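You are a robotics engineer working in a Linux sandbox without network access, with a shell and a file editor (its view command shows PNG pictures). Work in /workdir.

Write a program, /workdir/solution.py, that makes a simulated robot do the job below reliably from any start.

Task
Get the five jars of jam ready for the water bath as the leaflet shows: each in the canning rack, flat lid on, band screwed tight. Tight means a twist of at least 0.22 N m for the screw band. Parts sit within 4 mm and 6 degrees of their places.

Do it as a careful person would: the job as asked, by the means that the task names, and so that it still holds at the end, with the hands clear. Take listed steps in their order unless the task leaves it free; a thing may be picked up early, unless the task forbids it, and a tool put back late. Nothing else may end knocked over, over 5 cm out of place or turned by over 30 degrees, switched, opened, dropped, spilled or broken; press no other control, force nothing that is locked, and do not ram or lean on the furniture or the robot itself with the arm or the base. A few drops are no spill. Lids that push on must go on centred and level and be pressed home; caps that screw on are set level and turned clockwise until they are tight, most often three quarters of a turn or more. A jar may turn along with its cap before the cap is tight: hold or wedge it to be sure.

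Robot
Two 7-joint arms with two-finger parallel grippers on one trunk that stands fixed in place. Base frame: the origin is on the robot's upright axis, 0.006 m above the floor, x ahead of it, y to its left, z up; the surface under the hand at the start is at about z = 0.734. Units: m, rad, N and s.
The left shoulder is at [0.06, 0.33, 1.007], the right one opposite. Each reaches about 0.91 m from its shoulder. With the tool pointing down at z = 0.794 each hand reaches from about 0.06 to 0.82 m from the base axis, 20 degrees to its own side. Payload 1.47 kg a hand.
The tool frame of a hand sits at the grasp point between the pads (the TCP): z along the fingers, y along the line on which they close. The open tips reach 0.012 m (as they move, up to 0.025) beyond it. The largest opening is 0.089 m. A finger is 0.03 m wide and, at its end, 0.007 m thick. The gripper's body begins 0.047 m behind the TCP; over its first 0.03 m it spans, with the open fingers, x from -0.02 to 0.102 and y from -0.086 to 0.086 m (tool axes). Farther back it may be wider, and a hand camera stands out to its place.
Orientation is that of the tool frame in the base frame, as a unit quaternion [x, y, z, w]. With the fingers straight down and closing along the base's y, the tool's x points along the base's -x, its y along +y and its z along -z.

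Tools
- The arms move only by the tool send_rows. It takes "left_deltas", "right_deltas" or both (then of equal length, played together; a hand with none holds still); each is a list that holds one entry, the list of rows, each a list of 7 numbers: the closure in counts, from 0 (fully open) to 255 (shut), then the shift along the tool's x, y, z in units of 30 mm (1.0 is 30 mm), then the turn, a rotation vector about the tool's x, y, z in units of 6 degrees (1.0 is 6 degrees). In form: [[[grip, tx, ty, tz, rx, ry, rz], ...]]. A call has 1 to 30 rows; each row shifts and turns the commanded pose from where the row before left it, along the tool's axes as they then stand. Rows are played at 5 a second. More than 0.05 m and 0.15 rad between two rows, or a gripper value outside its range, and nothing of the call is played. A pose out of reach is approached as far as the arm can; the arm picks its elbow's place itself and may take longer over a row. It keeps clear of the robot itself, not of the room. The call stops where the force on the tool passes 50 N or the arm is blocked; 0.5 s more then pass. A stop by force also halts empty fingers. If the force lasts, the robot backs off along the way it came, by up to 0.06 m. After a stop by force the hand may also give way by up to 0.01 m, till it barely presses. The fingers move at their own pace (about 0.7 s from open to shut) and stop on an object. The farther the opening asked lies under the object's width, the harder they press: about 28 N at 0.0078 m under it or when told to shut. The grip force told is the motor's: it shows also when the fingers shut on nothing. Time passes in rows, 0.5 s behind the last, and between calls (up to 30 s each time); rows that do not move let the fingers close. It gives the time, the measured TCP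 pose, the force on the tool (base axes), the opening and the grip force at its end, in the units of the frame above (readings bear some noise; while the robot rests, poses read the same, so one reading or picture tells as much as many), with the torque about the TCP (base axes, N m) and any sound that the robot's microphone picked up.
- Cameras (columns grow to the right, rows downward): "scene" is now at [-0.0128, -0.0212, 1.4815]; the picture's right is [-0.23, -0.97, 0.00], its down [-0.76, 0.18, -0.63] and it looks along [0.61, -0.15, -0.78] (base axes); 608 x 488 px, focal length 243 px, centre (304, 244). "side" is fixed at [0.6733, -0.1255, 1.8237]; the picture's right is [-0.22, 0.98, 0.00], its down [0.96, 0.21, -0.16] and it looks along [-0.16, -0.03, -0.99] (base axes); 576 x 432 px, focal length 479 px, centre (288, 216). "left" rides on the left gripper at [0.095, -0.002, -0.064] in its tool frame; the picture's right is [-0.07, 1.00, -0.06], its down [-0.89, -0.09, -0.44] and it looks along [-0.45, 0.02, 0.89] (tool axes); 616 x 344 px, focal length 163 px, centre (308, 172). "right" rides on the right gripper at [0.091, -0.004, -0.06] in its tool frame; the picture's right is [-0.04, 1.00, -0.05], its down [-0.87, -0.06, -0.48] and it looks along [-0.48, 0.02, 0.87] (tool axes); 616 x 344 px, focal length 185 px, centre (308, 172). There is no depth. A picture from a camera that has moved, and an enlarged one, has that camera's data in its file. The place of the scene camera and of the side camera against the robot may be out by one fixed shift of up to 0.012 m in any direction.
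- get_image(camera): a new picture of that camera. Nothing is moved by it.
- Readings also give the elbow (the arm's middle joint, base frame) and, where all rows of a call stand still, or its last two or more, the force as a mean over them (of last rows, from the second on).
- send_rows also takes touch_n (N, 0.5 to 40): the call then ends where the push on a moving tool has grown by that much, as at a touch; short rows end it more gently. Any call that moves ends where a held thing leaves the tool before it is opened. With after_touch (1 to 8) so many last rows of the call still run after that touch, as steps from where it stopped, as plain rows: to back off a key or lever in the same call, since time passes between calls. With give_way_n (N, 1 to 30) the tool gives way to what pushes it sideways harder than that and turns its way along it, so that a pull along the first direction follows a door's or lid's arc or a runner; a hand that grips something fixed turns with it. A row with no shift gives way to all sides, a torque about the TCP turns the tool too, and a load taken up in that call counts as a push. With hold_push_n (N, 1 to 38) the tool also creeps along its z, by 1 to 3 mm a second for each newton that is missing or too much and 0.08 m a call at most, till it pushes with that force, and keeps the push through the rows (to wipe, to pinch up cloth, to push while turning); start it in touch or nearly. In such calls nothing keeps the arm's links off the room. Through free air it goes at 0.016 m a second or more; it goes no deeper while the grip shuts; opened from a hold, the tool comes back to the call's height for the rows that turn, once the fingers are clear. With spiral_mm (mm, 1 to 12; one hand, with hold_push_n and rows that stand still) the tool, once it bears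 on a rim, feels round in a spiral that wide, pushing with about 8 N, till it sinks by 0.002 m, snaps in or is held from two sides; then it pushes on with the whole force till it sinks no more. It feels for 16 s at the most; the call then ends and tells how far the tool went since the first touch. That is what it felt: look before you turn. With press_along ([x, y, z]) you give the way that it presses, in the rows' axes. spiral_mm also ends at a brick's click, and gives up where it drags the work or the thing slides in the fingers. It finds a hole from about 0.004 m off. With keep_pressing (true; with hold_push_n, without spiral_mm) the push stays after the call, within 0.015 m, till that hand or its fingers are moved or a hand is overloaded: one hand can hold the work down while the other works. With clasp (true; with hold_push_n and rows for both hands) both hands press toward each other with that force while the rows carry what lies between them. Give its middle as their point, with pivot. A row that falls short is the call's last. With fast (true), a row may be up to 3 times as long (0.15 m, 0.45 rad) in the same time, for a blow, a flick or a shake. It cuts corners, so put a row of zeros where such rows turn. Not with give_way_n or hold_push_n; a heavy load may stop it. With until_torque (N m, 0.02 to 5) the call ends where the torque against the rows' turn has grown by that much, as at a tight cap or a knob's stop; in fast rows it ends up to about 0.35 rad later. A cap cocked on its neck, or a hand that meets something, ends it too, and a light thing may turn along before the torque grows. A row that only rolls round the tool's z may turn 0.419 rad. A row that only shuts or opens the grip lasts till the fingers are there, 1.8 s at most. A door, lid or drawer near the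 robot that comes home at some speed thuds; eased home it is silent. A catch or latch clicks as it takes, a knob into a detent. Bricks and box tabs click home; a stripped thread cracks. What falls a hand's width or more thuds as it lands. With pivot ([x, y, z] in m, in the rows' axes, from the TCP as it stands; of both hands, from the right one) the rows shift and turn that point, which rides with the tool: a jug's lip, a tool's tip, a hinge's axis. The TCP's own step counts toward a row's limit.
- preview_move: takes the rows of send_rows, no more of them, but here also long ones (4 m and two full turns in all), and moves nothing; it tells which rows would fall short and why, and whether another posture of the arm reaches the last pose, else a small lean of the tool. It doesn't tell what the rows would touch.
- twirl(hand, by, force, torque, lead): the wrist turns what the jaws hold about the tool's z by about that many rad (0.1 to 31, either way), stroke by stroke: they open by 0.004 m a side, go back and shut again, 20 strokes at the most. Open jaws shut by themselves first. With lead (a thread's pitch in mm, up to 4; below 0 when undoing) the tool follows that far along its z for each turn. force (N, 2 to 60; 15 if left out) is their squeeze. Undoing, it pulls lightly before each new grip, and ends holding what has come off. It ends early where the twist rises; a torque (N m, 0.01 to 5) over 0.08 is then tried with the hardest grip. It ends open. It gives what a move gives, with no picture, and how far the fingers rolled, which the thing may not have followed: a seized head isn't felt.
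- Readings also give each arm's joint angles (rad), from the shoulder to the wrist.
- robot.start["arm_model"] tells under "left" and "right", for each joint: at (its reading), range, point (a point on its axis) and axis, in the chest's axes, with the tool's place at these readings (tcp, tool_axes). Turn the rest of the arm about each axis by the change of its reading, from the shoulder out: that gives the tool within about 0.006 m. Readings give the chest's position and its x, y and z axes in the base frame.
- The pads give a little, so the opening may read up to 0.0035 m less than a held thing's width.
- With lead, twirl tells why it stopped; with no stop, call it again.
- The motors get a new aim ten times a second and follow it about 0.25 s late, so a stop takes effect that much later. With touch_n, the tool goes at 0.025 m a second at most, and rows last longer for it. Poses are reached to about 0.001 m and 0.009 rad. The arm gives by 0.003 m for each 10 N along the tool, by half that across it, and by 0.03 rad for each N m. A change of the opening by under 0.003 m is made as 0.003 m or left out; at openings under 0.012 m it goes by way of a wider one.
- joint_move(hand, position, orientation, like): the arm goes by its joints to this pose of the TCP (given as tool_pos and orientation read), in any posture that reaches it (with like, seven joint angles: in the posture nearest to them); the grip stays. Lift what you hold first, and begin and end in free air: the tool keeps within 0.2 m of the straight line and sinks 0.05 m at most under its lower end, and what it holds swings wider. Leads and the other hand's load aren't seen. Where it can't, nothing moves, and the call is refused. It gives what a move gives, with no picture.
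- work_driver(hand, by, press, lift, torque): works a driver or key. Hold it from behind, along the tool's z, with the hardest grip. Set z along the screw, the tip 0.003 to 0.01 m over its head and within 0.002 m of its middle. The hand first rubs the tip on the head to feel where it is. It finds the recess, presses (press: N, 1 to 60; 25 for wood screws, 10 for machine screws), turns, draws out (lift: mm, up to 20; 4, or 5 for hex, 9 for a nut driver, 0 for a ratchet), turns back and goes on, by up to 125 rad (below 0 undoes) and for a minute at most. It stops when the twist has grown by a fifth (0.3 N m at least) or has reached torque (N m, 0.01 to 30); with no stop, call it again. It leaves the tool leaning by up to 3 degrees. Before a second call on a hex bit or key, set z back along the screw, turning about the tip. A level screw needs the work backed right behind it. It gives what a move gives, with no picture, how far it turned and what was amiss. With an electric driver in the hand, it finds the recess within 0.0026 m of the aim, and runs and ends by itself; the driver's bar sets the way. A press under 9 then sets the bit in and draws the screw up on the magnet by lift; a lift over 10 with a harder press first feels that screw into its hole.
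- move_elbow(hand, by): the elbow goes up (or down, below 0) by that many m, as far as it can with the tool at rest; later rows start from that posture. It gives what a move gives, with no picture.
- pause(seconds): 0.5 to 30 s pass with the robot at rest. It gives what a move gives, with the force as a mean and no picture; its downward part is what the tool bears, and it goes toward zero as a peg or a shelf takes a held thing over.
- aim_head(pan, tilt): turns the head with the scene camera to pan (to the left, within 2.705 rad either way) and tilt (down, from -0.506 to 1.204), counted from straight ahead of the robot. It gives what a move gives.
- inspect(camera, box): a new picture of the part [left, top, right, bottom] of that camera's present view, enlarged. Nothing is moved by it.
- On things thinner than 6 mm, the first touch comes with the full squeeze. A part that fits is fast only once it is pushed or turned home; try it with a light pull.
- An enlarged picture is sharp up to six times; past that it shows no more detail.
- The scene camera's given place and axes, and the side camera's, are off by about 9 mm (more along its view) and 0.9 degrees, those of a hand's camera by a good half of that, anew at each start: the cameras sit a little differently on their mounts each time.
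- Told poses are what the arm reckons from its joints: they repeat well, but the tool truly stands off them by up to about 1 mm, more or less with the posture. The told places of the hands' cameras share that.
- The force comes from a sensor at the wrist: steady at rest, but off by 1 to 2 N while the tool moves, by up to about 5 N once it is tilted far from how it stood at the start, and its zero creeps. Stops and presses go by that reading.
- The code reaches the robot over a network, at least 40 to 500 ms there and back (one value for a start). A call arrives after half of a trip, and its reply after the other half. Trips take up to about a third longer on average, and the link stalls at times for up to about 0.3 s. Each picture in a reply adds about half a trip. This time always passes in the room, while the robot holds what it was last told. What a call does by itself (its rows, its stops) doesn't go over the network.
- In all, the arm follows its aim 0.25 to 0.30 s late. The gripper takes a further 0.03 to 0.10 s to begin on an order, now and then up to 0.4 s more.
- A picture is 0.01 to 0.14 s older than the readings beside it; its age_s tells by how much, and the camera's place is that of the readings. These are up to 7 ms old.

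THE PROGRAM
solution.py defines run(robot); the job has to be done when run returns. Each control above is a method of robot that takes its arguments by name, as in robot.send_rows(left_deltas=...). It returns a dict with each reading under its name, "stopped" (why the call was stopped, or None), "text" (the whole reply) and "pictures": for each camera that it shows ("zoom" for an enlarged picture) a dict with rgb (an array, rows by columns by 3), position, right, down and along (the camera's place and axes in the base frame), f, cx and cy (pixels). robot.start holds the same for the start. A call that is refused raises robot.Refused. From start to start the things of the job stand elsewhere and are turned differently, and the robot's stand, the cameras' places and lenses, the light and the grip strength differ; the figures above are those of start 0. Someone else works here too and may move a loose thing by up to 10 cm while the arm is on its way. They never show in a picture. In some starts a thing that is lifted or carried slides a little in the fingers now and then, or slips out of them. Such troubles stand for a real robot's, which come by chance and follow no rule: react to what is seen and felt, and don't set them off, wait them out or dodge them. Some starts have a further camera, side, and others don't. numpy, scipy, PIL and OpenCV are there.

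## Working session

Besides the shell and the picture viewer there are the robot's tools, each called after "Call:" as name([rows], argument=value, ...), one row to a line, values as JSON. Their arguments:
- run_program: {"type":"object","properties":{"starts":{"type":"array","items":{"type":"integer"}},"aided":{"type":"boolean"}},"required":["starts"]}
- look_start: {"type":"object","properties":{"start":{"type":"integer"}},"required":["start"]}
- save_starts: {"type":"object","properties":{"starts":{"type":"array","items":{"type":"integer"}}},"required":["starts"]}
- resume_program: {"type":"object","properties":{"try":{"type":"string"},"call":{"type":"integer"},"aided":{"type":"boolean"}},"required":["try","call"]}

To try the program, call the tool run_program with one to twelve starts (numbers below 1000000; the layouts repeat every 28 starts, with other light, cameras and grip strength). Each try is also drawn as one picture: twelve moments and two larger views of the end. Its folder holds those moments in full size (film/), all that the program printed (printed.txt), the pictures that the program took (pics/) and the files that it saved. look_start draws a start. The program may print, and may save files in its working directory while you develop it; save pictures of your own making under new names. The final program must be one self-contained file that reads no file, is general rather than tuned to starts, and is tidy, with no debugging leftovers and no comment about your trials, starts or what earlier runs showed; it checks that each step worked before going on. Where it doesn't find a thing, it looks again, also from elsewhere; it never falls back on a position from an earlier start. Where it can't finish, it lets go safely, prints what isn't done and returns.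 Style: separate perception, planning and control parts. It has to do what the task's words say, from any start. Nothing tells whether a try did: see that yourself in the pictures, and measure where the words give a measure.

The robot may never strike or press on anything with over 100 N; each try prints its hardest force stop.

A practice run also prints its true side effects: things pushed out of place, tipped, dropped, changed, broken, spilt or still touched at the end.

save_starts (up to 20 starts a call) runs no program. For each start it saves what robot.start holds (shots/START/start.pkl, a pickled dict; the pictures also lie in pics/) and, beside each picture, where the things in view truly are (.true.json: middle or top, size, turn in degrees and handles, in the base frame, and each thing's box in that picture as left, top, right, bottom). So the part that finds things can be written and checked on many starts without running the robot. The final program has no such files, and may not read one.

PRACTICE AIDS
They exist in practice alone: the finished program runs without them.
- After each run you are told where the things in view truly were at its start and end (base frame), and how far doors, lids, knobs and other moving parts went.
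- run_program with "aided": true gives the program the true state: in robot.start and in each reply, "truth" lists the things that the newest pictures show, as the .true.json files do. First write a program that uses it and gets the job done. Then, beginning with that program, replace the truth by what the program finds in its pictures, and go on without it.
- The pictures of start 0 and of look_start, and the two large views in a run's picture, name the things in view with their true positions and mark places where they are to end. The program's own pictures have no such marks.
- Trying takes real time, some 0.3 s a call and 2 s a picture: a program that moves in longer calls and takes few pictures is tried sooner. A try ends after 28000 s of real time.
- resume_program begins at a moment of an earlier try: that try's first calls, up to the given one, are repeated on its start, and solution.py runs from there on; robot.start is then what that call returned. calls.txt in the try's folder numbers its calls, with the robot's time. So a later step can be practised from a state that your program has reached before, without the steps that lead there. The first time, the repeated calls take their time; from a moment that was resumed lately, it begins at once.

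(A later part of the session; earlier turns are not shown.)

```bash
cd /workdir && wc -l src/*.py && cat mk.sh && cat src/0_common.py src/1_views.py
```

```text
  212 src/0_common.py
  228 src/1_views.py
  320 src/2_parts.py
  353 src/3_model.py
  165 src/4_control.py
  632 src/5_job.py
 1910 total
#!/bin/bash
# mk.sh [final | TRY CALL [TRY CALL ...]]
cd /workdir
if [ "$1" = final ]; then cat src/*.py > solution.py; else
( cat src/*.py; [ -n "$EXTRA" ] && cat $EXTRA; echo "RESUMES='$*'.split()"; cat dev/harness.py ) > solution.py; fi
python -m py_compile solution.py; wc -l solution.py
"""Get five jars of jam ready for the water bath.

The steps follow the leaflet: every jar into a ring of the rack, a flat lid on
every jar, then a band screwed tight on every jar. For the final twist one hand
holds the lid down, so that the jar cannot turn along, while the other turns.

Parts of the file: geometry, perception, planning, control, the job.
"""
from dataclasses import dataclass, replace
from itertools import chain, product

import cv2
import numpy as np
from scipy import ndimage
from scipy.optimize import least_squares, linear_sum_assignment
from scipy.spatial import cKDTree
from scipy.spatial.transform import Rotation

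# =============================================================================
# Geometry
# =============================================================================

HANDS = ("left", "right")
SIDE = {"left": 1.0, "right": -1.0}
OTHER = {"left": "right", "right": "left"}
X, Y, UP = np.eye(3)
LEVEL = X + Y
COUNT = 5

# Shapes of the kit in m. All share one scale factor, measured on the rack.
PLATE_RADIUS = 0.1095
PLATE_THICKNESS = 0.007
HOLE_RADII = 0.0231 + 0.01385 * np.arange(6)
HOLES_PER_CIRCLE = 30
HOLE_PHASE = np.radians(-3.0)
RING_CIRCLE = 0.0714
RING_RADIUS = 0.032
RING_HEIGHT = 0.028
KNOB_RADIUS = 0.011
KNOB_HEIGHT = 0.045
BOARD_THICKNESS = 0.008
PEG_HEIGHT = 0.0115
LEAFLET_LEAN = 0.5
LEAFLET_SIZE = (0.42, 0.31)
RADIUS = {"jar": 0.0273, "lid": 0.0247, "band": 0.0278}
HEIGHT = {"jar": 0.0645, "lid": 0.0039, "band": 0.0147}
JAR_PROFILE = [(0.025, 0.0), (0.0273, 0.014), (0.0273, 0.04)]
LID_RECESS = 0.0015

TRUNK_RADIUS = 0.19
PAD_HALF_WIDTH = 0.016
TURN_STEP = 0.14
CARRY_HEIGHT = 0.17
HOVER = 0.03
TWIST_STROKE = 0.3
# The presses on a lid: how far beyond its middle, the fingers' opening, and the side to which the jar is wedged.
PRESSES = [(-0.009, 0.012, 1.0), (0.007, 0.016, -1.0), (-0.009, 0.012, -1.0), (0.007, 0.016, 1.0)]
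PRESS_OPENING = max(opening for _, opening, _ in PRESSES)


class Mishap(Exception):
    """A step didn't work out as planned."""


class NoWay(Mishap):
    """A hand can't get to where it was to go."""


def unit(vector):
    return np.asarray(vector, float) / max(np.linalg.norm(vector), 1e-12)


def wrap(angle):
    return (angle + np.pi) % (2 * np.pi) - np.pi


def azimuth(vector):
    return np.arctan2(vector[1], vector[0])


def heading(angle):
    """Level unit vectors for one or more azimuths."""
    return np.stack([np.cos(angle), np.sin(angle), np.zeros_like(angle)], -1)


def turn(vectors):
    """Rotation matrices for one or more rotation vectors."""
    vectors = np.asarray(vectors, float)
    if vectors.ndim == 1:
        return cv2.Rodrigues(vectors)[0]
    return Rotation.from_rotvec(vectors.reshape(-1, 3)).as_matrix().reshape(*vectors.shape, 3)


def rotvec(matrices):
    return Rotation.from_matrix(matrices.reshape(-1, 3, 3)).as_rotvec().reshape(matrices.shape[:-1])


def about(axis, angles):
    return turn(np.multiply.outer(angles, axis))


def tilt_to(axis):
    """The shortest rotation that takes the vertical to the axis."""
    normal = np.array([-axis[1], axis[0], 0.0])
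    angle = np.arctan2(np.linalg.norm(normal), axis[2])
    return turn(unit(normal if normal.any() else X) * angle)


def level_distance(a, b):
    return float(np.hypot(a[0] - b[0], a[1] - b[1]))


@dataclass
class Pose:
    """A frame, or an array of frames: the origin p, and the axes as the columns of R."""
    p: np.ndarray
    R: np.ndarray

    def __post_init__(self):
        shape = np.broadcast_shapes(np.shape(self.p), self.R.shape[:-1])
        self.p, self.R = np.broadcast_to(self.p, shape), np.broadcast_to(self.R, shape + (3,))

    def __getitem__(self, index):
        return Pose(self.p[index], self.R[index])

    def __len__(self):
        return len(self.p)

    def __matmul__(self, other):
        return Pose(self.p + (self.R @ other.p[..., None])[..., 0], self.R @ other.R)

    @classmethod
    def join(cls, poses):
        return cls(np.vstack([pose.p for pose in poses]), np.vstack([pose.R.reshape(-1, 3, 3) for pose in poses]))

    def inverse(self):
        back = self.R.swapaxes(-1, -2)
        return Pose(-(back @ self.p[..., None])[..., 0], back)

    def apply(self, points):
        origin = self.p if self.p.ndim == 1 or np.ndim(points) == 1 else self.p[..., None, :]
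        return np.asarray(points) @ self.R.swapaxes(-1, -2) + origin

    def shifted(self, shift):
        return Pose(self.p + shift, self.R)

    def swung(self, centre, angles):
        """This frame turned about the vertical through the centre."""
        return Pose(centre, about(UP, angles)) @ self.shifted(-centre)


@dataclass(eq=False)
class Part:
    """A jar, lid or band: the middle of its top and its axis (foot to top)."""
    kind: str
    top: np.ndarray
    axis: np.ndarray
    scale: float
    score: float = 0.0
    failures: int = 0

    @property
    def radius(self):
        return RADIUS[self.kind] * self.scale

    @property
    def height(self):
        return HEIGHT[self.kind] * self.scale

    @property
    def middle(self):
        return self.top - self.axis * self.height / 2

    @property
    def tilt(self):
        return float(np.arccos(np.clip(self.axis[2], -1.0, 1.0)))

    @property
    def fallen(self):
        return self.kind == "jar" and self.tilt > 1.0

    @property
    def frame(self):
        return Pose(self.top, tilt_to(self.axis))

    def moved(self, pose):
        return replace(self, top=pose.apply(self.top), axis=pose.R @ self.axis)


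@dataclass
class Rack:
    """The rack: the middle of its plate's top and the azimuth of ring 0."""
    centre: np.ndarray
    yaw: float
    scale: float

    @property
    def table(self):
        return self.centre[2] - PLATE_THICKNESS * self.scale

    def covers(self, place):
        return level_distance(place, self.centre) < PLATE_RADIUS * self.scale

    def seat(self, ring):
        """The point of the plate under the middle of a ring."""
        return self.centre + RING_CIRCLE * self.scale * heading(self.yaw + 2 * np.pi * ring / COUNT)

    def holes(self):
        steps = np.arange(HOLES_PER_CIRCLE) + 0.5 * np.arange(len(HOLE_RADII))[:, None]
        ways = heading(self.yaw + HOLE_PHASE + 2 * np.pi * steps / HOLES_PER_CIRCLE)
        return self.centre + self.scale * (HOLE_RADII[:, None, None] * ways).reshape(-1, 3)


# =============================================================================
# Perception: pictures
# =============================================================================

@dataclass
class View:
    """A picture with its camera: the pose's axes are right, down and along."""
    camera: str
    rgb: np.ndarray
    pose: Pose
    f: float
    centre: np.ndarray

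    @classmethod
    def of(cls, camera, picture):
        axes = np.array([picture["right"], picture["down"], picture["along"]], float).T
        pose = Pose(np.array(picture["position"], float), Rotation.from_matrix(axes).as_matrix())
        centre = np.array([picture["cx"], picture["cy"]], float) - 0.5
        return cls(camera, np.ascontiguousarray(picture["rgb"]), pose, float(picture["f"]), centre)

    @property
    def size(self):
        return np.array(self.rgb.shape[1::-1])

    def corrected(self, error):
        """This view with a mounting error (shift and turn in camera axes) taken out."""
        return replace(self, pose=self.pose @ Pose(error[:3], turn(error[3:])))

    def project(self, points):
        local = (np.asarray(points) - self.pose.p) @ self.pose.R
        return self.centre + self.f * local[..., :2] / np.maximum(local[..., 2:], 1e-3)

    def shows(self, pixels, border=2):
        return ((pixels >= border) & (pixels < self.size - 1 - border)).all(-1)

    def on_plane(self, pixels, z):
        local = (np.asarray(pixels, float) - self.centre) / self.f
        rays = local @ self.pose.R[:, :2].T + self.pose.R[:, 2]
        return self.pose.p + rays * (z - self.pose.p[2]) / np.minimum(rays[..., 2:], -1e-3)

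    def pixel_size(self, point):
        return float((point - self.pose.p) @ self.pose.R[:, 2]) / self.f

    def aimed(self, point, half, step):
        """The same view turned to the point and cut to a square, one step a pixel there."""
        local = self.pose.inverse().apply(point)
        middle = int(half / step)
        aimed = View(self.camera, self.rgb, Pose(self.pose.p, self.pose.R @ tilt_to(unit(local))),
                     np.linalg.norm(local) / step, np.array([middle, middle], float))
        steps = np.arange(-middle, middle + 1) / aimed.f
        rays = np.dstack([*np.meshgrid(steps, steps), np.ones((len(steps),) * 2)])
        blur = np.clip(0.4 * step / max(self.pixel_size(point), 1e-6), 0.3, 3.0)
        rgb = sample(cv2.GaussianBlur(self.rgb, (0, 0), blur), self.project(aimed.pose.apply(rays)))
        return replace(aimed, rgb=rgb)


class Grid:
    """A raster over the table: rows run along x, columns along y."""

    def __init__(self, centre, half, step):
        self.low = np.asarray(centre[:2], float) - half
        self.step = step
        self.shape = tuple(np.broadcast_to(np.round(2 * np.asarray(half) / step), 2).astype(int) + 1)

    def place(self, cells, z=0.0):
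        xy = self.low + np.asarray(cells) * self.step
        return np.concatenate([xy, np.full(xy.shape[:-1] + (1,), z)], -1)

    def points(self, z=0.0):
        return self.place(np.stack(np.indices(self.shape), -1), z)

    def cells(self, points):
        cells = np.round((np.asarray(points)[..., :2] - self.low) / self.step).astype(int)
        cells = np.clip(cells, 0, np.array(self.shape) - 1)
        return cells[..., 0], cells[..., 1]

    def picture(self, view, z):
        """The plane at height z as if seen from above."""
        return sample(view.rgb, view.project(self.points(z)))


def sample(image, pixels):
    """The image at an array of pixel positions (rows by columns by 2)."""
    return cv2.remap(image, np.ascontiguousarray(pixels, np.float32), None, cv2.INTER_LINEAR)


def log_colour(rgb):
    return np.log(rgb.astype(np.float32) + 12.0)


def disc(radius):
    return cv2.getStructuringElement(cv2.MORPH_ELLIPSE, (2 * int(round(radius)) + 1,) * 2)


def peaks(score, spacing, count, least):
    """Cells of the highest maxima that lie at least the spacing apart."""
    score, found = np.array(score, np.float32), []
    while len(found) < count and score.max() > least:
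        row, column = np.unravel_index(score.argmax(), score.shape)
        found.append((row, column))
        cv2.circle(score, (int(column), int(row)), int(spacing), float(least) - 1.0, -1)
    return found


# =============================================================================
# Perception: the rack, which also serves to calibrate the cameras
# =============================================================================

def dark_spots(picture, step):
    grey = cv2.GaussianBlur(log_colour(picture).mean(2), (0, 0), 0.7)
    return cv2.morphologyEx(grey, cv2.MORPH_BLACKHAT, disc(0.006 / step))


def rack_candidates(view, z):
    """Places within reach where small dark spots crowd as the plate's holes do."""
    grid = Grid((0.55, 0.0), np.array([0.35, 0.5]), 0.002)
    spots = (dark_spots(grid.picture(view, z), grid.step) > 0.25).astype(np.float32)
    plate = disc(0.1 / grid.step)
    crowd = cv2.GaussianBlur(cv2.filter2D(spots, -1, plate / plate.sum()), (0, 0), 0.006 / grid.step)
    summits = crowd * (crowd == cv2.dilate(crowd, disc(0.02 / grid.step)))
    places = [grid.place(cell, z) for cell in peaks(summits, 0.05 / grid.step, 6, 0.03)]
    return sorted(places, key=lambda place: level_distance(place, view.pose.p))


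def hole_pixels(view, centre):
    """Pixel positions of all hole-like spots round the rack's supposed centre."""
    grid = Grid(centre, 0.15, 0.0006)
    spots = dark_spots(grid.picture(view, centre[2]), grid.step)
    mask = (spots > 0.35) & (spots > 0.5 * cv2.dilate(spots, disc(5)))
    _, _, stats, middles = cv2.connectedComponentsWithStats(mask.astype(np.uint8))
    area = stats[:, cv2.CC_STAT_AREA] * grid.step ** 2
    span = stats[:, [cv2.CC_STAT_WIDTH, cv2.CC_STAT_HEIGHT]].max(1) * grid.step
    keep = (area > 5e-6) & (span < 0.0145) & (area > 0.2 * span ** 2)
    return view.project(grid.place(middles[keep, ::-1], centre[2]))


def match_pattern(view, pixels, centre, scales, reach):
    """The rack whose holes best fit the spots; its yaw is known up to one hole."""
    spots = view.on_plane(pixels, centre[2])
    spots = (spots[:, 0] + 1j * spots[:, 1]).astype(np.complex64)
    pitch = HOLE_RADII[1] - HOLE_RADII[0]
    best = (0.0, Rack(centre, 0.0, 1.0))
    for half, step in ((reach, 0.0015), (0.0015, 0.0003)):
        places = Grid(best[1].centre, half, step).points(centre[2]).reshape(-1, 3)
        offsets = spots - (places[:, :1] + 1j * places[:, 1:2]).astype(np.complex64)
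        radii, phases = np.abs(offsets), np.exp(1j * HOLES_PER_CIRCLE * np.angle(offsets))
        for scale in scales:
            circles = (radii / scale - HOLE_RADII[0]) / pitch
            inside = (circles > -0.5) & (circles < len(HOLE_RADII) - 0.5)
            votes = (phases * (inside * np.cos(np.pi * circles) ** 3)).sum(1)
            top = np.abs(votes).argmax()
            if abs(votes[top]) > best[0]:
                yaw = np.angle(votes[top]) / HOLES_PER_CIRCLE - HOLE_PHASE
                best = (abs(votes[top]), Rack(places[top], float(yaw), float(scale)))
    return best[1]


def nearest_yaw(yaw, near, period):
    return near + (yaw - near + period / 2) % period - period / 2


@dataclass
class Sighting:
    """Holes of the plate in one view: their numbers and their pixel positions."""
    view: View
    holes: np.ndarray
    pixels: np.ndarray
    rack: Rack

    def misfit(self, rack, view):
        return (view.on_plane(self.pixels, rack.centre[2]) - rack.holes()[self.holes])[:, :2]


def sight_rack(view, guess, scales=(1.0,), reach=0.02):
    """Tell the plate's holes apart in a view; None if the pattern isn't there."""
    pixels = hole_pixels(view, guess.centre)
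    if len(pixels) < 15:
        return None
    rack = match_pattern(view, pixels, guess.centre, guess.scale * np.asarray(scales), reach)
    rack.yaw = nearest_yaw(rack.yaw, guess.yaw, 2 * np.pi / HOLES_PER_CIRCLE)
    model = rack.holes()[:, :2]
    spots = np.c_[view.on_plane(pixels, rack.centre[2])[:, :2], np.ones(len(pixels))]
    tree, warp = cKDTree(model), np.eye(3)[:, :2]
    for limit in (0.0025, 0.0015, 0.0009, 0.0007):
        distance, holes = tree.query(spots @ warp)
        good = distance < limit
        if good.sum() < max(15, 0.2 * len(pixels)):
            return None
        warp = np.linalg.lstsq(spots[good], model[holes[good]], rcond=None)[0]
    return Sighting(view, holes[good], pixels[good], rack)


def calibrate(sightings, guess):
    """Solve for the rack and for each camera's mounting error together."""
    cameras = sorted({sighting.view.camera for sighting in sightings})
    spread = [np.repeat([0.012, 0.012] if camera == "scene" else [0.005, 0.008], 3) for camera in cameras]
    spread = np.concatenate(spread + [np.repeat([0.0004, 0.0012], 3)] * len(sightings))

    def unpack(x):
        rack = Rack(guess.centre + 0.01 * x[:3], guess.yaw + 0.01 * x[3], guess.scale + 0.01 * x[4])
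        errors = (x[5:] * spread).reshape(-1, 6)
        return rack, dict(zip(cameras, errors)), errors[len(cameras):]

    def residuals(x):
        rack, mounts, plays = unpack(x)
        misfits = [s.misfit(rack, s.view.corrected(mounts[s.view.camera] + play)).ravel() / 0.0005
                   for s, play in zip(sightings, plays)]
        return np.concatenate(misfits + [x[5:]])

    return unpack(least_squares(residuals, np.zeros(5 + len(spread)), method="lm", xtol=1e-4).x)[:2]


def find_rings(views, rack):
    """The rack turned by whole holes so that its rings lie on edges in the views."""
    angles = np.linspace(0, 2 * np.pi, 90, endpoint=False)
    step = 2 * np.pi / HOLES_PER_CIRCLE
    choices = [replace(rack, yaw=rack.yaw + step * k) for k in range(-3, 3)]
    scores = np.zeros(len(choices))
    for view in views:
        grey = cv2.GaussianBlur(log_colour(view.rgb).mean(2), (0, 0), 0.7)
        for k, choice in enumerate(choices):
            radii = RING_RADIUS * rack.scale + np.linspace(-0.002, 0.001, 7)
            for ring in range(COUNT):
                middle = choice.seat(ring) + UP * RING_HEIGHT * rack.scale
                across = sample(grey, view.project(middle + radii[:, None, None] * heading(angles)))
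                scores[k] += np.minimum(np.ptp(across, axis=0), 0.25).mean()
    return choices[scores.argmax()]
```

```bash
cd /workdir && cat src/2_parts.py
```

```text
# =============================================================================
# Perception: jars, lids and bands, by fitting their outlines to edges
# =============================================================================

# Circles that show as edges: radius, depth under the top, and the span of the
# visible arc in half turns from the side that faces the camera.
CIRCLES = {
    "jar": [(0.0216, 0.0, 0.0, 0.35), (0.0237, 0.0, 0.0, 1.0), (0.0222, 0.0, 0.75, 1.0),
            (0.0216, 0.006, 0.45, 1.0), (0.025, 0.006, 0.0, 0.35), (0.0253, 0.0193, 0.0, 0.25),
            (0.0271, 0.0628, 0.0, 0.4)],
    "lid": [(0.0247, 0.0, 0.0, 1.0)],
    "band": [(0.0205, 0.0, 0.0, 1.0), (0.0265, 0.0, 0.0, 1.0), (0.0278, 0.0145, 0.0, 0.35)],
}
# Straight edges along a jar's flanks: radius and depth at both ends, and the number of points.
FLANKS = [((0.0273, 0.022), (0.0273, 0.058), 10)]
# A jar that is seen from its side or its foot shows mostly by the jam in it.
SIDE_CIRCLES = [(0.0237, 0.0, 0.0, 0.3), (0.0225, 0.0055, 0.0, 0.4), (0.0233, 0.0608, 0.0, 0.4)]
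SIDE_FLANKS = [((0.0273, 0.019), (0.0273, 0.058), 8), ((0.0245, 0.025), (0.0228, 0.058), 14),
               ((0.0227, 0.008), (0.0227, 0.0125), 5), ((0.0235, 0.0142), (0.0258, 0.0168), 4)]
# The jam as convex bodies, in the neck, in the shoulder and under it, each by its circles' radii and depths.
JAM = [[(0.0225, 0.0055), (0.0227, 0.0135)], [(0.0227, 0.0135), (0.0262, 0.018), (0.0245, 0.025)],
       [(0.0245, 0.025), (0.0228, 0.0608)]]
LEAST_SCORE = 0.35
CERTAIN_SCORE = {"jar": 0.38, "lid": 0.65, "band": 0.4}
CLEAR_SCORE = {"jar": 0.55, "lid": 0.65, "band": 0.6}


def edge_field(rgb):
    """Edges as vectors of their doubled direction, up to 1 long for strong ones."""
    colour = cv2.GaussianBlur(log_colour(rgb), (0, 0), 0.7)
    colour = 2.0 * colour - colour.mean(2, keepdims=True)
    gx, gy = cv2.Sobel(colour, -1, 1, 0, scale=0.3), cv2.Sobel(colour, -1, 0, 1, scale=0.3)
    xx, yy, xy = (gx * gx).sum(2), (gy * gy).sum(2), (gx * gy).sum(2)
    return np.dstack([xx - yy, 2 * xy]) / (xx + yy + 0.07)[..., None]


def doubled(normals):
    x, y = normals[..., 0], normals[..., 1]
    return np.stack([x * x - y * y, 2 * x * y], -1)


def outline(part, view):
    """Points on the part's visible edges, their pixels and the edges' normals there."""
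    frame = part.frame
    eye = frame.inverse().apply(view.pose.p)
    steps = np.linspace(-1, 1, 48, endpoint=False) + 1 / 48
    circles, flanks = CIRCLES[part.kind], FLANKS
    if part.fallen and (view.camera == "scene" or unit(eye)[2] < 0.3):
        circles, flanks = SIDE_CIRCLES, SIDE_FLANKS
    points, tangents = [], []
    for radius, depth, start, end in circles:
        angles = azimuth(eye) + np.pi * steps[(abs(steps) > start) & (abs(steps) < end)]
        points.append(radius * heading(angles) - depth * UP)
        tangents.append(heading(angles + np.pi / 2))
    if part.kind == "jar" and np.hypot(*eye[:2]) > 1.5 * part.radius:
        for way, (start, end, count) in product((-1, 1), flanks):
            plane = np.array([heading(azimuth(eye) + way * np.arccos(part.radius / np.hypot(*eye[:2]))), -UP])
            points.append(np.linspace(start, end, count) @ plane)
            tangents.append(np.tile(unit(np.subtract(start, end)) @ plane, (count, 1)))
    points = frame.apply(part.scale * np.vstack(points))
    pixels = view.project(points)
    along = view.project(points + 1e-4 * np.vstack(tangents) @ frame.R.T) - pixels
    normals = along[:, ::-1] * [1, -1] / np.maximum(np.linalg.norm(along, axis=1, keepdims=True), 1e-9)
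    return points, pixels, normals


class Patch:
    """The edges round a part, resampled as a camera aimed at it would see them."""

    def __init__(self, view, part, step, reach=0.008):
        self.step = max(step, view.pixel_size(part.middle))
        self.view = view.aimed(part.middle, np.hypot(part.radius, part.height / 2) * 1.15 + reach, self.step)
        pictured = cv2.erode(self.view.rgb.any(2).astype(np.uint8), disc(3))
        self.edges = edge_field(self.view.rgb) * pictured[..., None]

    def slide(self, part):
        """The part shifted across the view to where its outline fits best."""
        _, pixels, normals = outline(part, self.view)
        cells = np.round(pixels).astype(int)
        corner = cells.min(0)
        template = np.zeros((*(np.ptp(cells, axis=0)[::-1] + 1), 2), np.float32)
        if template.shape[0] > len(self.edges) or template.shape[1] > len(self.edges):
            return replace(part, score=0.0)
        template[tuple((cells - corner).T[::-1])] = doubled(normals) / len(cells)
        soft = cv2.GaussianBlur(self.edges, (0, 0), 0.7)
        _, score, _, place = cv2.minMaxLoc(cv2.matchTemplate(soft, template, cv2.TM_CCORR))
        top = self.view.on_plane(self.view.project(part.top) + place - corner, part.top[2])
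        return replace(part, top=top, score=score)

    def profiles(self, pixels, normals, offsets):
        across = sample(self.edges, pixels[:, None] + offsets[:, None] * normals[:, None])
        return np.einsum("ikc,ic->ik", across, doubled(normals))

    def score(self, part):
        _, pixels, normals = outline(part, self.view)
        return float(self.profiles(pixels, normals, np.zeros(1)).mean())

    def pulls(self, part, width):
        """Weighted linear equations that draw the outline to the nearest edges."""
        points, pixels, normals = outline(part, self.view)
        offsets = np.linspace(-2.5, 2.5, 21) * width
        window = np.exp(-0.5 * (offsets / width) ** 2)
        votes = np.maximum(self.profiles(pixels, normals, offsets), 0) ** 2 * window / window.sum()
        mass = votes.sum(1)
        planes = np.c_[normals, -((pixels - self.view.centre) * normals).sum(1) / self.view.f]
        planes = planes @ self.view.pose.R.T
        sizes = (points - self.view.pose.p) @ self.view.pose.R[:, 2] / self.view.f
        rows = np.c_[planes, np.cross(points - part.top, planes), sizes * (votes @ offsets) / (mass + 1e-6)]
        weights = np.sqrt(mass / (mass + 0.08) * 30 / len(points)) / self.step
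        return rows * weights[:, None]


def slide(patches, part):
    """The part shifted to where its outline fits best; it scores less where the views disagree."""
    fits = [patch.slide(part) for patch in patches]
    top = np.mean([fit.top for fit in fits], 0)
    return replace(part, top=top, score=np.mean([fit.score - 30 * level_distance(fit.top, top) for fit in fits]))


def refine(patches, part, guess, spread, widths):
    """Settle the part on the edges, held to the guess's height and axis by their spreads."""
    for width in np.repeat(widths, 4):
        height = np.r_[UP, 0, 0, 0, guess.top[2] - part.top[2]] / spread[0]
        tilt = np.c_[np.zeros((3, 3)), np.eye(3), np.cross(part.axis, guess.axis)] / spread[1]
        damping = np.c_[np.diag([100, 100, 100, 10, 10, 10]), np.zeros(6)]
        rows = np.vstack([*(patch.pulls(part, width) for patch in patches), height, tilt, damping])
        change = np.linalg.lstsq(rows[:, :6], rows[:, 6], rcond=None)[0]
        part = replace(part, top=part.top + change[:3], axis=turn(change[3:]) @ part.axis)
    return replace(part, score=float(np.mean([patch.score(part) for patch in patches])))


def tilted(part, tilt, count, depth=0.0):
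    """The part tilted to several sides, about a point at that depth under its top."""
    sides = heading(2 * np.pi * np.arange(count) / count) @ tilt_to(part.axis).T
    axes = [turn(side * tilt) @ part.axis for side in sides]
    return [replace(part, top=part.top + depth * (axis - part.axis), axis=axis) for axis in axes]


def best_of(parts, count):
    return sorted(parts, key=lambda part: -part.score)[:count]


def fit_part(views, guess, reach, spread=(0.005, 0.2)):
    """The best fit within reach of the guess, trying heights and tilts as their spreads allow."""
    close = views[0].camera != "scene"
    coarse = [Patch(view, guess, 0.0008, reach) for view in views]
    fine = [Patch(view, guess, 0.0004, reach + 0.005) for view in views]
    tries = [guess] + [part for tilt, count in ((0.11, 6), (0.22, 10), (0.33, 14)) if tilt < 2 * spread[1]
                       for part in tilted(guess, tilt, count)]
    lifts = (0.0, -0.005, 0.005) if close else (0.0,)
    tries = [slide(coarse, replace(part, top=part.top + UP * lift)) for part in tries for lift in lifts]
    best, = best_of([refine(fine, part, guess, spread, [2.0, 1.2]) for part in tries[:1] + best_of(tries[1:], 5)], 1)
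    for _ in range(4 if close else 0):
        ray = unit(best.top - views[0].pose.p)
        tries = [replace(best, top=best.top + ray * shift) for shift in (-0.006, -0.003, 0.0, 0.003, 0.006)]
        tries += tilted(best, 0.07, 4) + tilted(best, 0.04, 4, best.height)
        before, (best,) = best, best_of([refine(fine, part, guess, spread, [1.7, 1.1]) for part in tries], 1)
        if best.score < before.score + 0.01:
            break
    return best


def track_part(view, known, reach):
    """The fit next to where the part is known to be, unless one within reach is clearly better."""
    spread, fine = (0.004, 0.15), [Patch(view, known, 0.0004)]
    starts = (known, Patch(view, known, 0.0008, 0.004).slide(known))
    near, = best_of([refine(fine, start, known, spread, [2.0, 1.2]) for start in starts], 1)
    far = fit_part([view], known, reach, spread)
    return far if far.score > near.score + 0.1 else near


def search_part(views, guesses):
    """The first clear fit near one of the guesses, or else the best one."""
    fits = []
    for guess in guesses:
        fits.append(fit_part(views, guess, 0.015))
        if fits[-1].score > CLEAR_SCORE[guess.kind]:
            break
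    return best_of(fits, 1)[0]


def kind_by_colour(view, part):
    """What the colours of the top's middle and of its margin suggest, or None."""
    radii = np.array([0.005, 0.010, 0.015, 0.019, 0.023]) * part.scale
    points = part.frame.apply(radii[:, None, None] * heading(np.linspace(0, 2 * np.pi, 24, endpoint=False)))
    colours = sample(view.rgb, view.project(points)) + 4.0
    middle, margin = np.median(colours[:3], (0, 1)), np.median(colours[-1], 0)
    if (colours[:4, :, 0] > 1.9 * colours[:4, :, 1]).mean() > 0.2:
        return "jar"
    if np.abs(np.log(middle / margin)).max() < 0.25 and margin[2] > 0.85 * margin[1] > 0.65 * margin[0]:
        return "lid"
    if margin[2] < 0.7 * margin[1] or margin[0] > 215:
        return "band"
    return None


def is_seen(view, part):
    """Whether a fit is to be believed where such a part is expected. A bare jar has a lid's outline."""
    return (part.score > LEAST_SCORE and (part.tilt < 0.6 or part.fallen)
            and view.shows(outline(part, view)[1]).mean() > 0.7
            and not (part.kind == "lid" and kind_by_colour(view, part) == "jar"))


def is_certain(view, part):
    return is_seen(view, part) and part.score > CERTAIN_SCORE[part.kind] and kind_by_colour(view, part) == part.kind


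def round_places(view, centre, half, z, radius):
    """Places in the plane at height z that have a round edge of about that radius."""
    grid = Grid(centre, half, 0.0013)
    edges = edge_field(grid.picture(view, z))
    steps = np.arange(-26, 27) * grid.step
    offsets = np.dstack(np.meshgrid(steps, steps))
    distance = np.linalg.norm(offsets, axis=2, keepdims=True) + 1e-9
    ring = np.exp(-0.5 * ((distance - radius) / 0.003) ** 2)
    kernel = (doubled(offsets / distance) * ring / ring.sum()).astype(np.float32)
    roundness = sum(cv2.filter2D(edges[..., c], -1, kernel[..., c]) for c in (0, 1))
    return [grid.place(cell, z) for cell in peaks(roundness, 0.025 / grid.step, 40, 0.08)]


def find_parts(view, like, half, allowed):
    """All parts like the given one within half a square's side of it, best first."""
    found = []
    for place in round_places(view, like.top, half, like.top[2], 0.023 * like.scale):
        guess = replace(like, top=place, axis=UP)
        fresh = all(level_distance(place, part.top) > 0.03 for part in found)
        if fresh and allowed(place) and kind_by_colour(view, guess) in (like.kind, None):
            part = fit_part([view], guess, 0.008)
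            if is_certain(view, part) and all(level_distance(part.top, other.top) > 0.03 for other in found):
                found.append(part)
    return best_of(found, len(found))


def redness(rgb):
    colour = log_colour(rgb)
    return np.clip(colour[..., 0] - colour[..., 1], 0.0, 0.8)


def jam_mask(view, jar):
    """Where the view shows the jar's jam, if nothing hides it."""
    mask = np.zeros(view.rgb.shape[:2], np.uint8)
    for body in JAM:
        points = np.vstack([radius * heading(np.arange(32) * np.pi / 16) - depth * UP for radius, depth in body])
        corners = np.round(16 * view.project(jar.frame.apply(jar.scale * points))).astype(np.int32)
        cv2.fillConvexPoly(mask, cv2.convexHull(corners), 1, shift=4)
    return mask


def jam_match(view, jar, others):
    """How well the border of what is red follows the jar's jam, from -1 to 1, leaving out the other jars."""
    view = view.aimed(jar.middle, 0.05, 0.0005)
    mask = jam_mask(view, jar)
    border = cv2.morphologyEx(mask, cv2.MORPH_GRADIENT, disc(8)) > sum(jam_mask(view, other) for other in others)
    inside, red = mask[border] - 0.5, redness(view.rgb)[border]
    return float(np.cov(inside, red)[0, 1] / (0.5 * (red.std() + 0.02))) if len(red) > 1000 else 0.0


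def red_places(view, centre, half, z, known):
    """Places in the plane at height z where there is jam that belongs to none of the known jars."""
    red = (redness(view.rgb) > 0.55).astype(np.float32)
    for jar in known:
        red[jam_mask(view, jar) > 0] = 0.0
    grid = Grid(centre, half, 0.003)
    blot = disc(0.025 / grid.step)
    share = cv2.filter2D(sample(red, view.project(grid.points(z))), -1, blot / blot.sum())
    return [grid.place(cell, z) for cell in peaks(cv2.GaussianBlur(share, (0, 0), 2), 0.045 / grid.step, 8, 0.3)]


def fit_fallen_jar(view, middle, scale, others):
    """The jar on its side, about that place, that fits the view best; its score is that of its jam."""
    guesses = [Part("jar", middle + axis * HEIGHT["jar"] * scale / 2, axis, scale)
               for axis in heading(np.radians(np.arange(0, 360, 20)))]
    coarse, fine = [Patch(view, guesses[0], 0.0012, 0.025)], [Patch(view, guesses[0], 0.0006, 0.03)]
    fits = [refine(fine, slide(coarse, guess), guess, (0.002, 0.1), [2.0, 1.2]) for guess in guesses]
    return best_of([replace(fit, score=jam_match(view, fit, others)) for fit in best_of(fits, 8)], 1)[0]


# =============================================================================
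# Perception: what else stands on the table
# =============================================================================

def find_leaflet(view, rack):
    """The leaflet's frame, at the middle of its white lower edge behind the rack, or None."""
    white = log_colour(view.rgb).min(2)
    origin = np.r_[rack.centre[:2], rack.table]
    distances, contrast, leaflet = np.arange(0.10, 0.35, 0.002), 0.1, None
    for angle in np.radians(np.arange(-40, 41)):
        lines = (origin + distances[:, None, None] * heading(angle)
                 + np.linspace(-0.15, 0.15, 31)[:, None] * heading(angle + np.pi / 2))
        shades = sample(white, view.project(lines))
        steps = np.percentile(shades[5:] - shades[:-5], 30, axis=1)
        if steps.max() > contrast:
            contrast = steps.max()
            leaflet = Pose(lines[steps.argmax() + 2, 15], about(UP, angle) @ about(Y, LEAFLET_LEAN))
    if leaflet is None:
        return None
    across, width = np.linspace(-0.42, 0.42, 169), round(LEAFLET_SIZE[0] / 0.005)
    sheet = np.dstack(np.broadcast_arrays(0.0, across, np.linspace(0.005, 0.12, 24)[:, None]))
    steps = np.median(np.gradient(sample(white, view.project(leaflet.apply(sheet))), axis=1), axis=0)
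    right = ndimage.uniform_filter1d(steps[:-width] - steps[width:], 3).argmax()
    return leaflet.shifted(leaflet.R[:, 1] * across[right + width // 2])


class Ground:
    """The height of the table top and of the wooden boards on it."""

    def __init__(self, view, rack):
        self.grid = Grid(rack.centre, np.array([0.45, 0.75]), 0.002)
        colour = log_colour(self.grid.picture(view, rack.table + BOARD_THICKNESS))
        warmth = cv2.medianBlur(colour[..., 0] - colour[..., 2], 3)
        near = np.abs(self.grid.points()[..., :2] - rack.centre[:2]) < [0.15, 0.5]
        wood = (warmth > np.mean(np.percentile(warmth[near.all(2)], [25, 75]))).astype(np.uint8)
        wood = cv2.morphologyEx(wood, cv2.MORPH_OPEN, disc(7))
        wood = cv2.dilate(ndimage.binary_fill_holes(wood).astype(np.uint8), disc(2))
        self.heights = rack.table + BOARD_THICKNESS * wood

    def height(self, points):
        return self.heights[self.grid.cells(points)]
```

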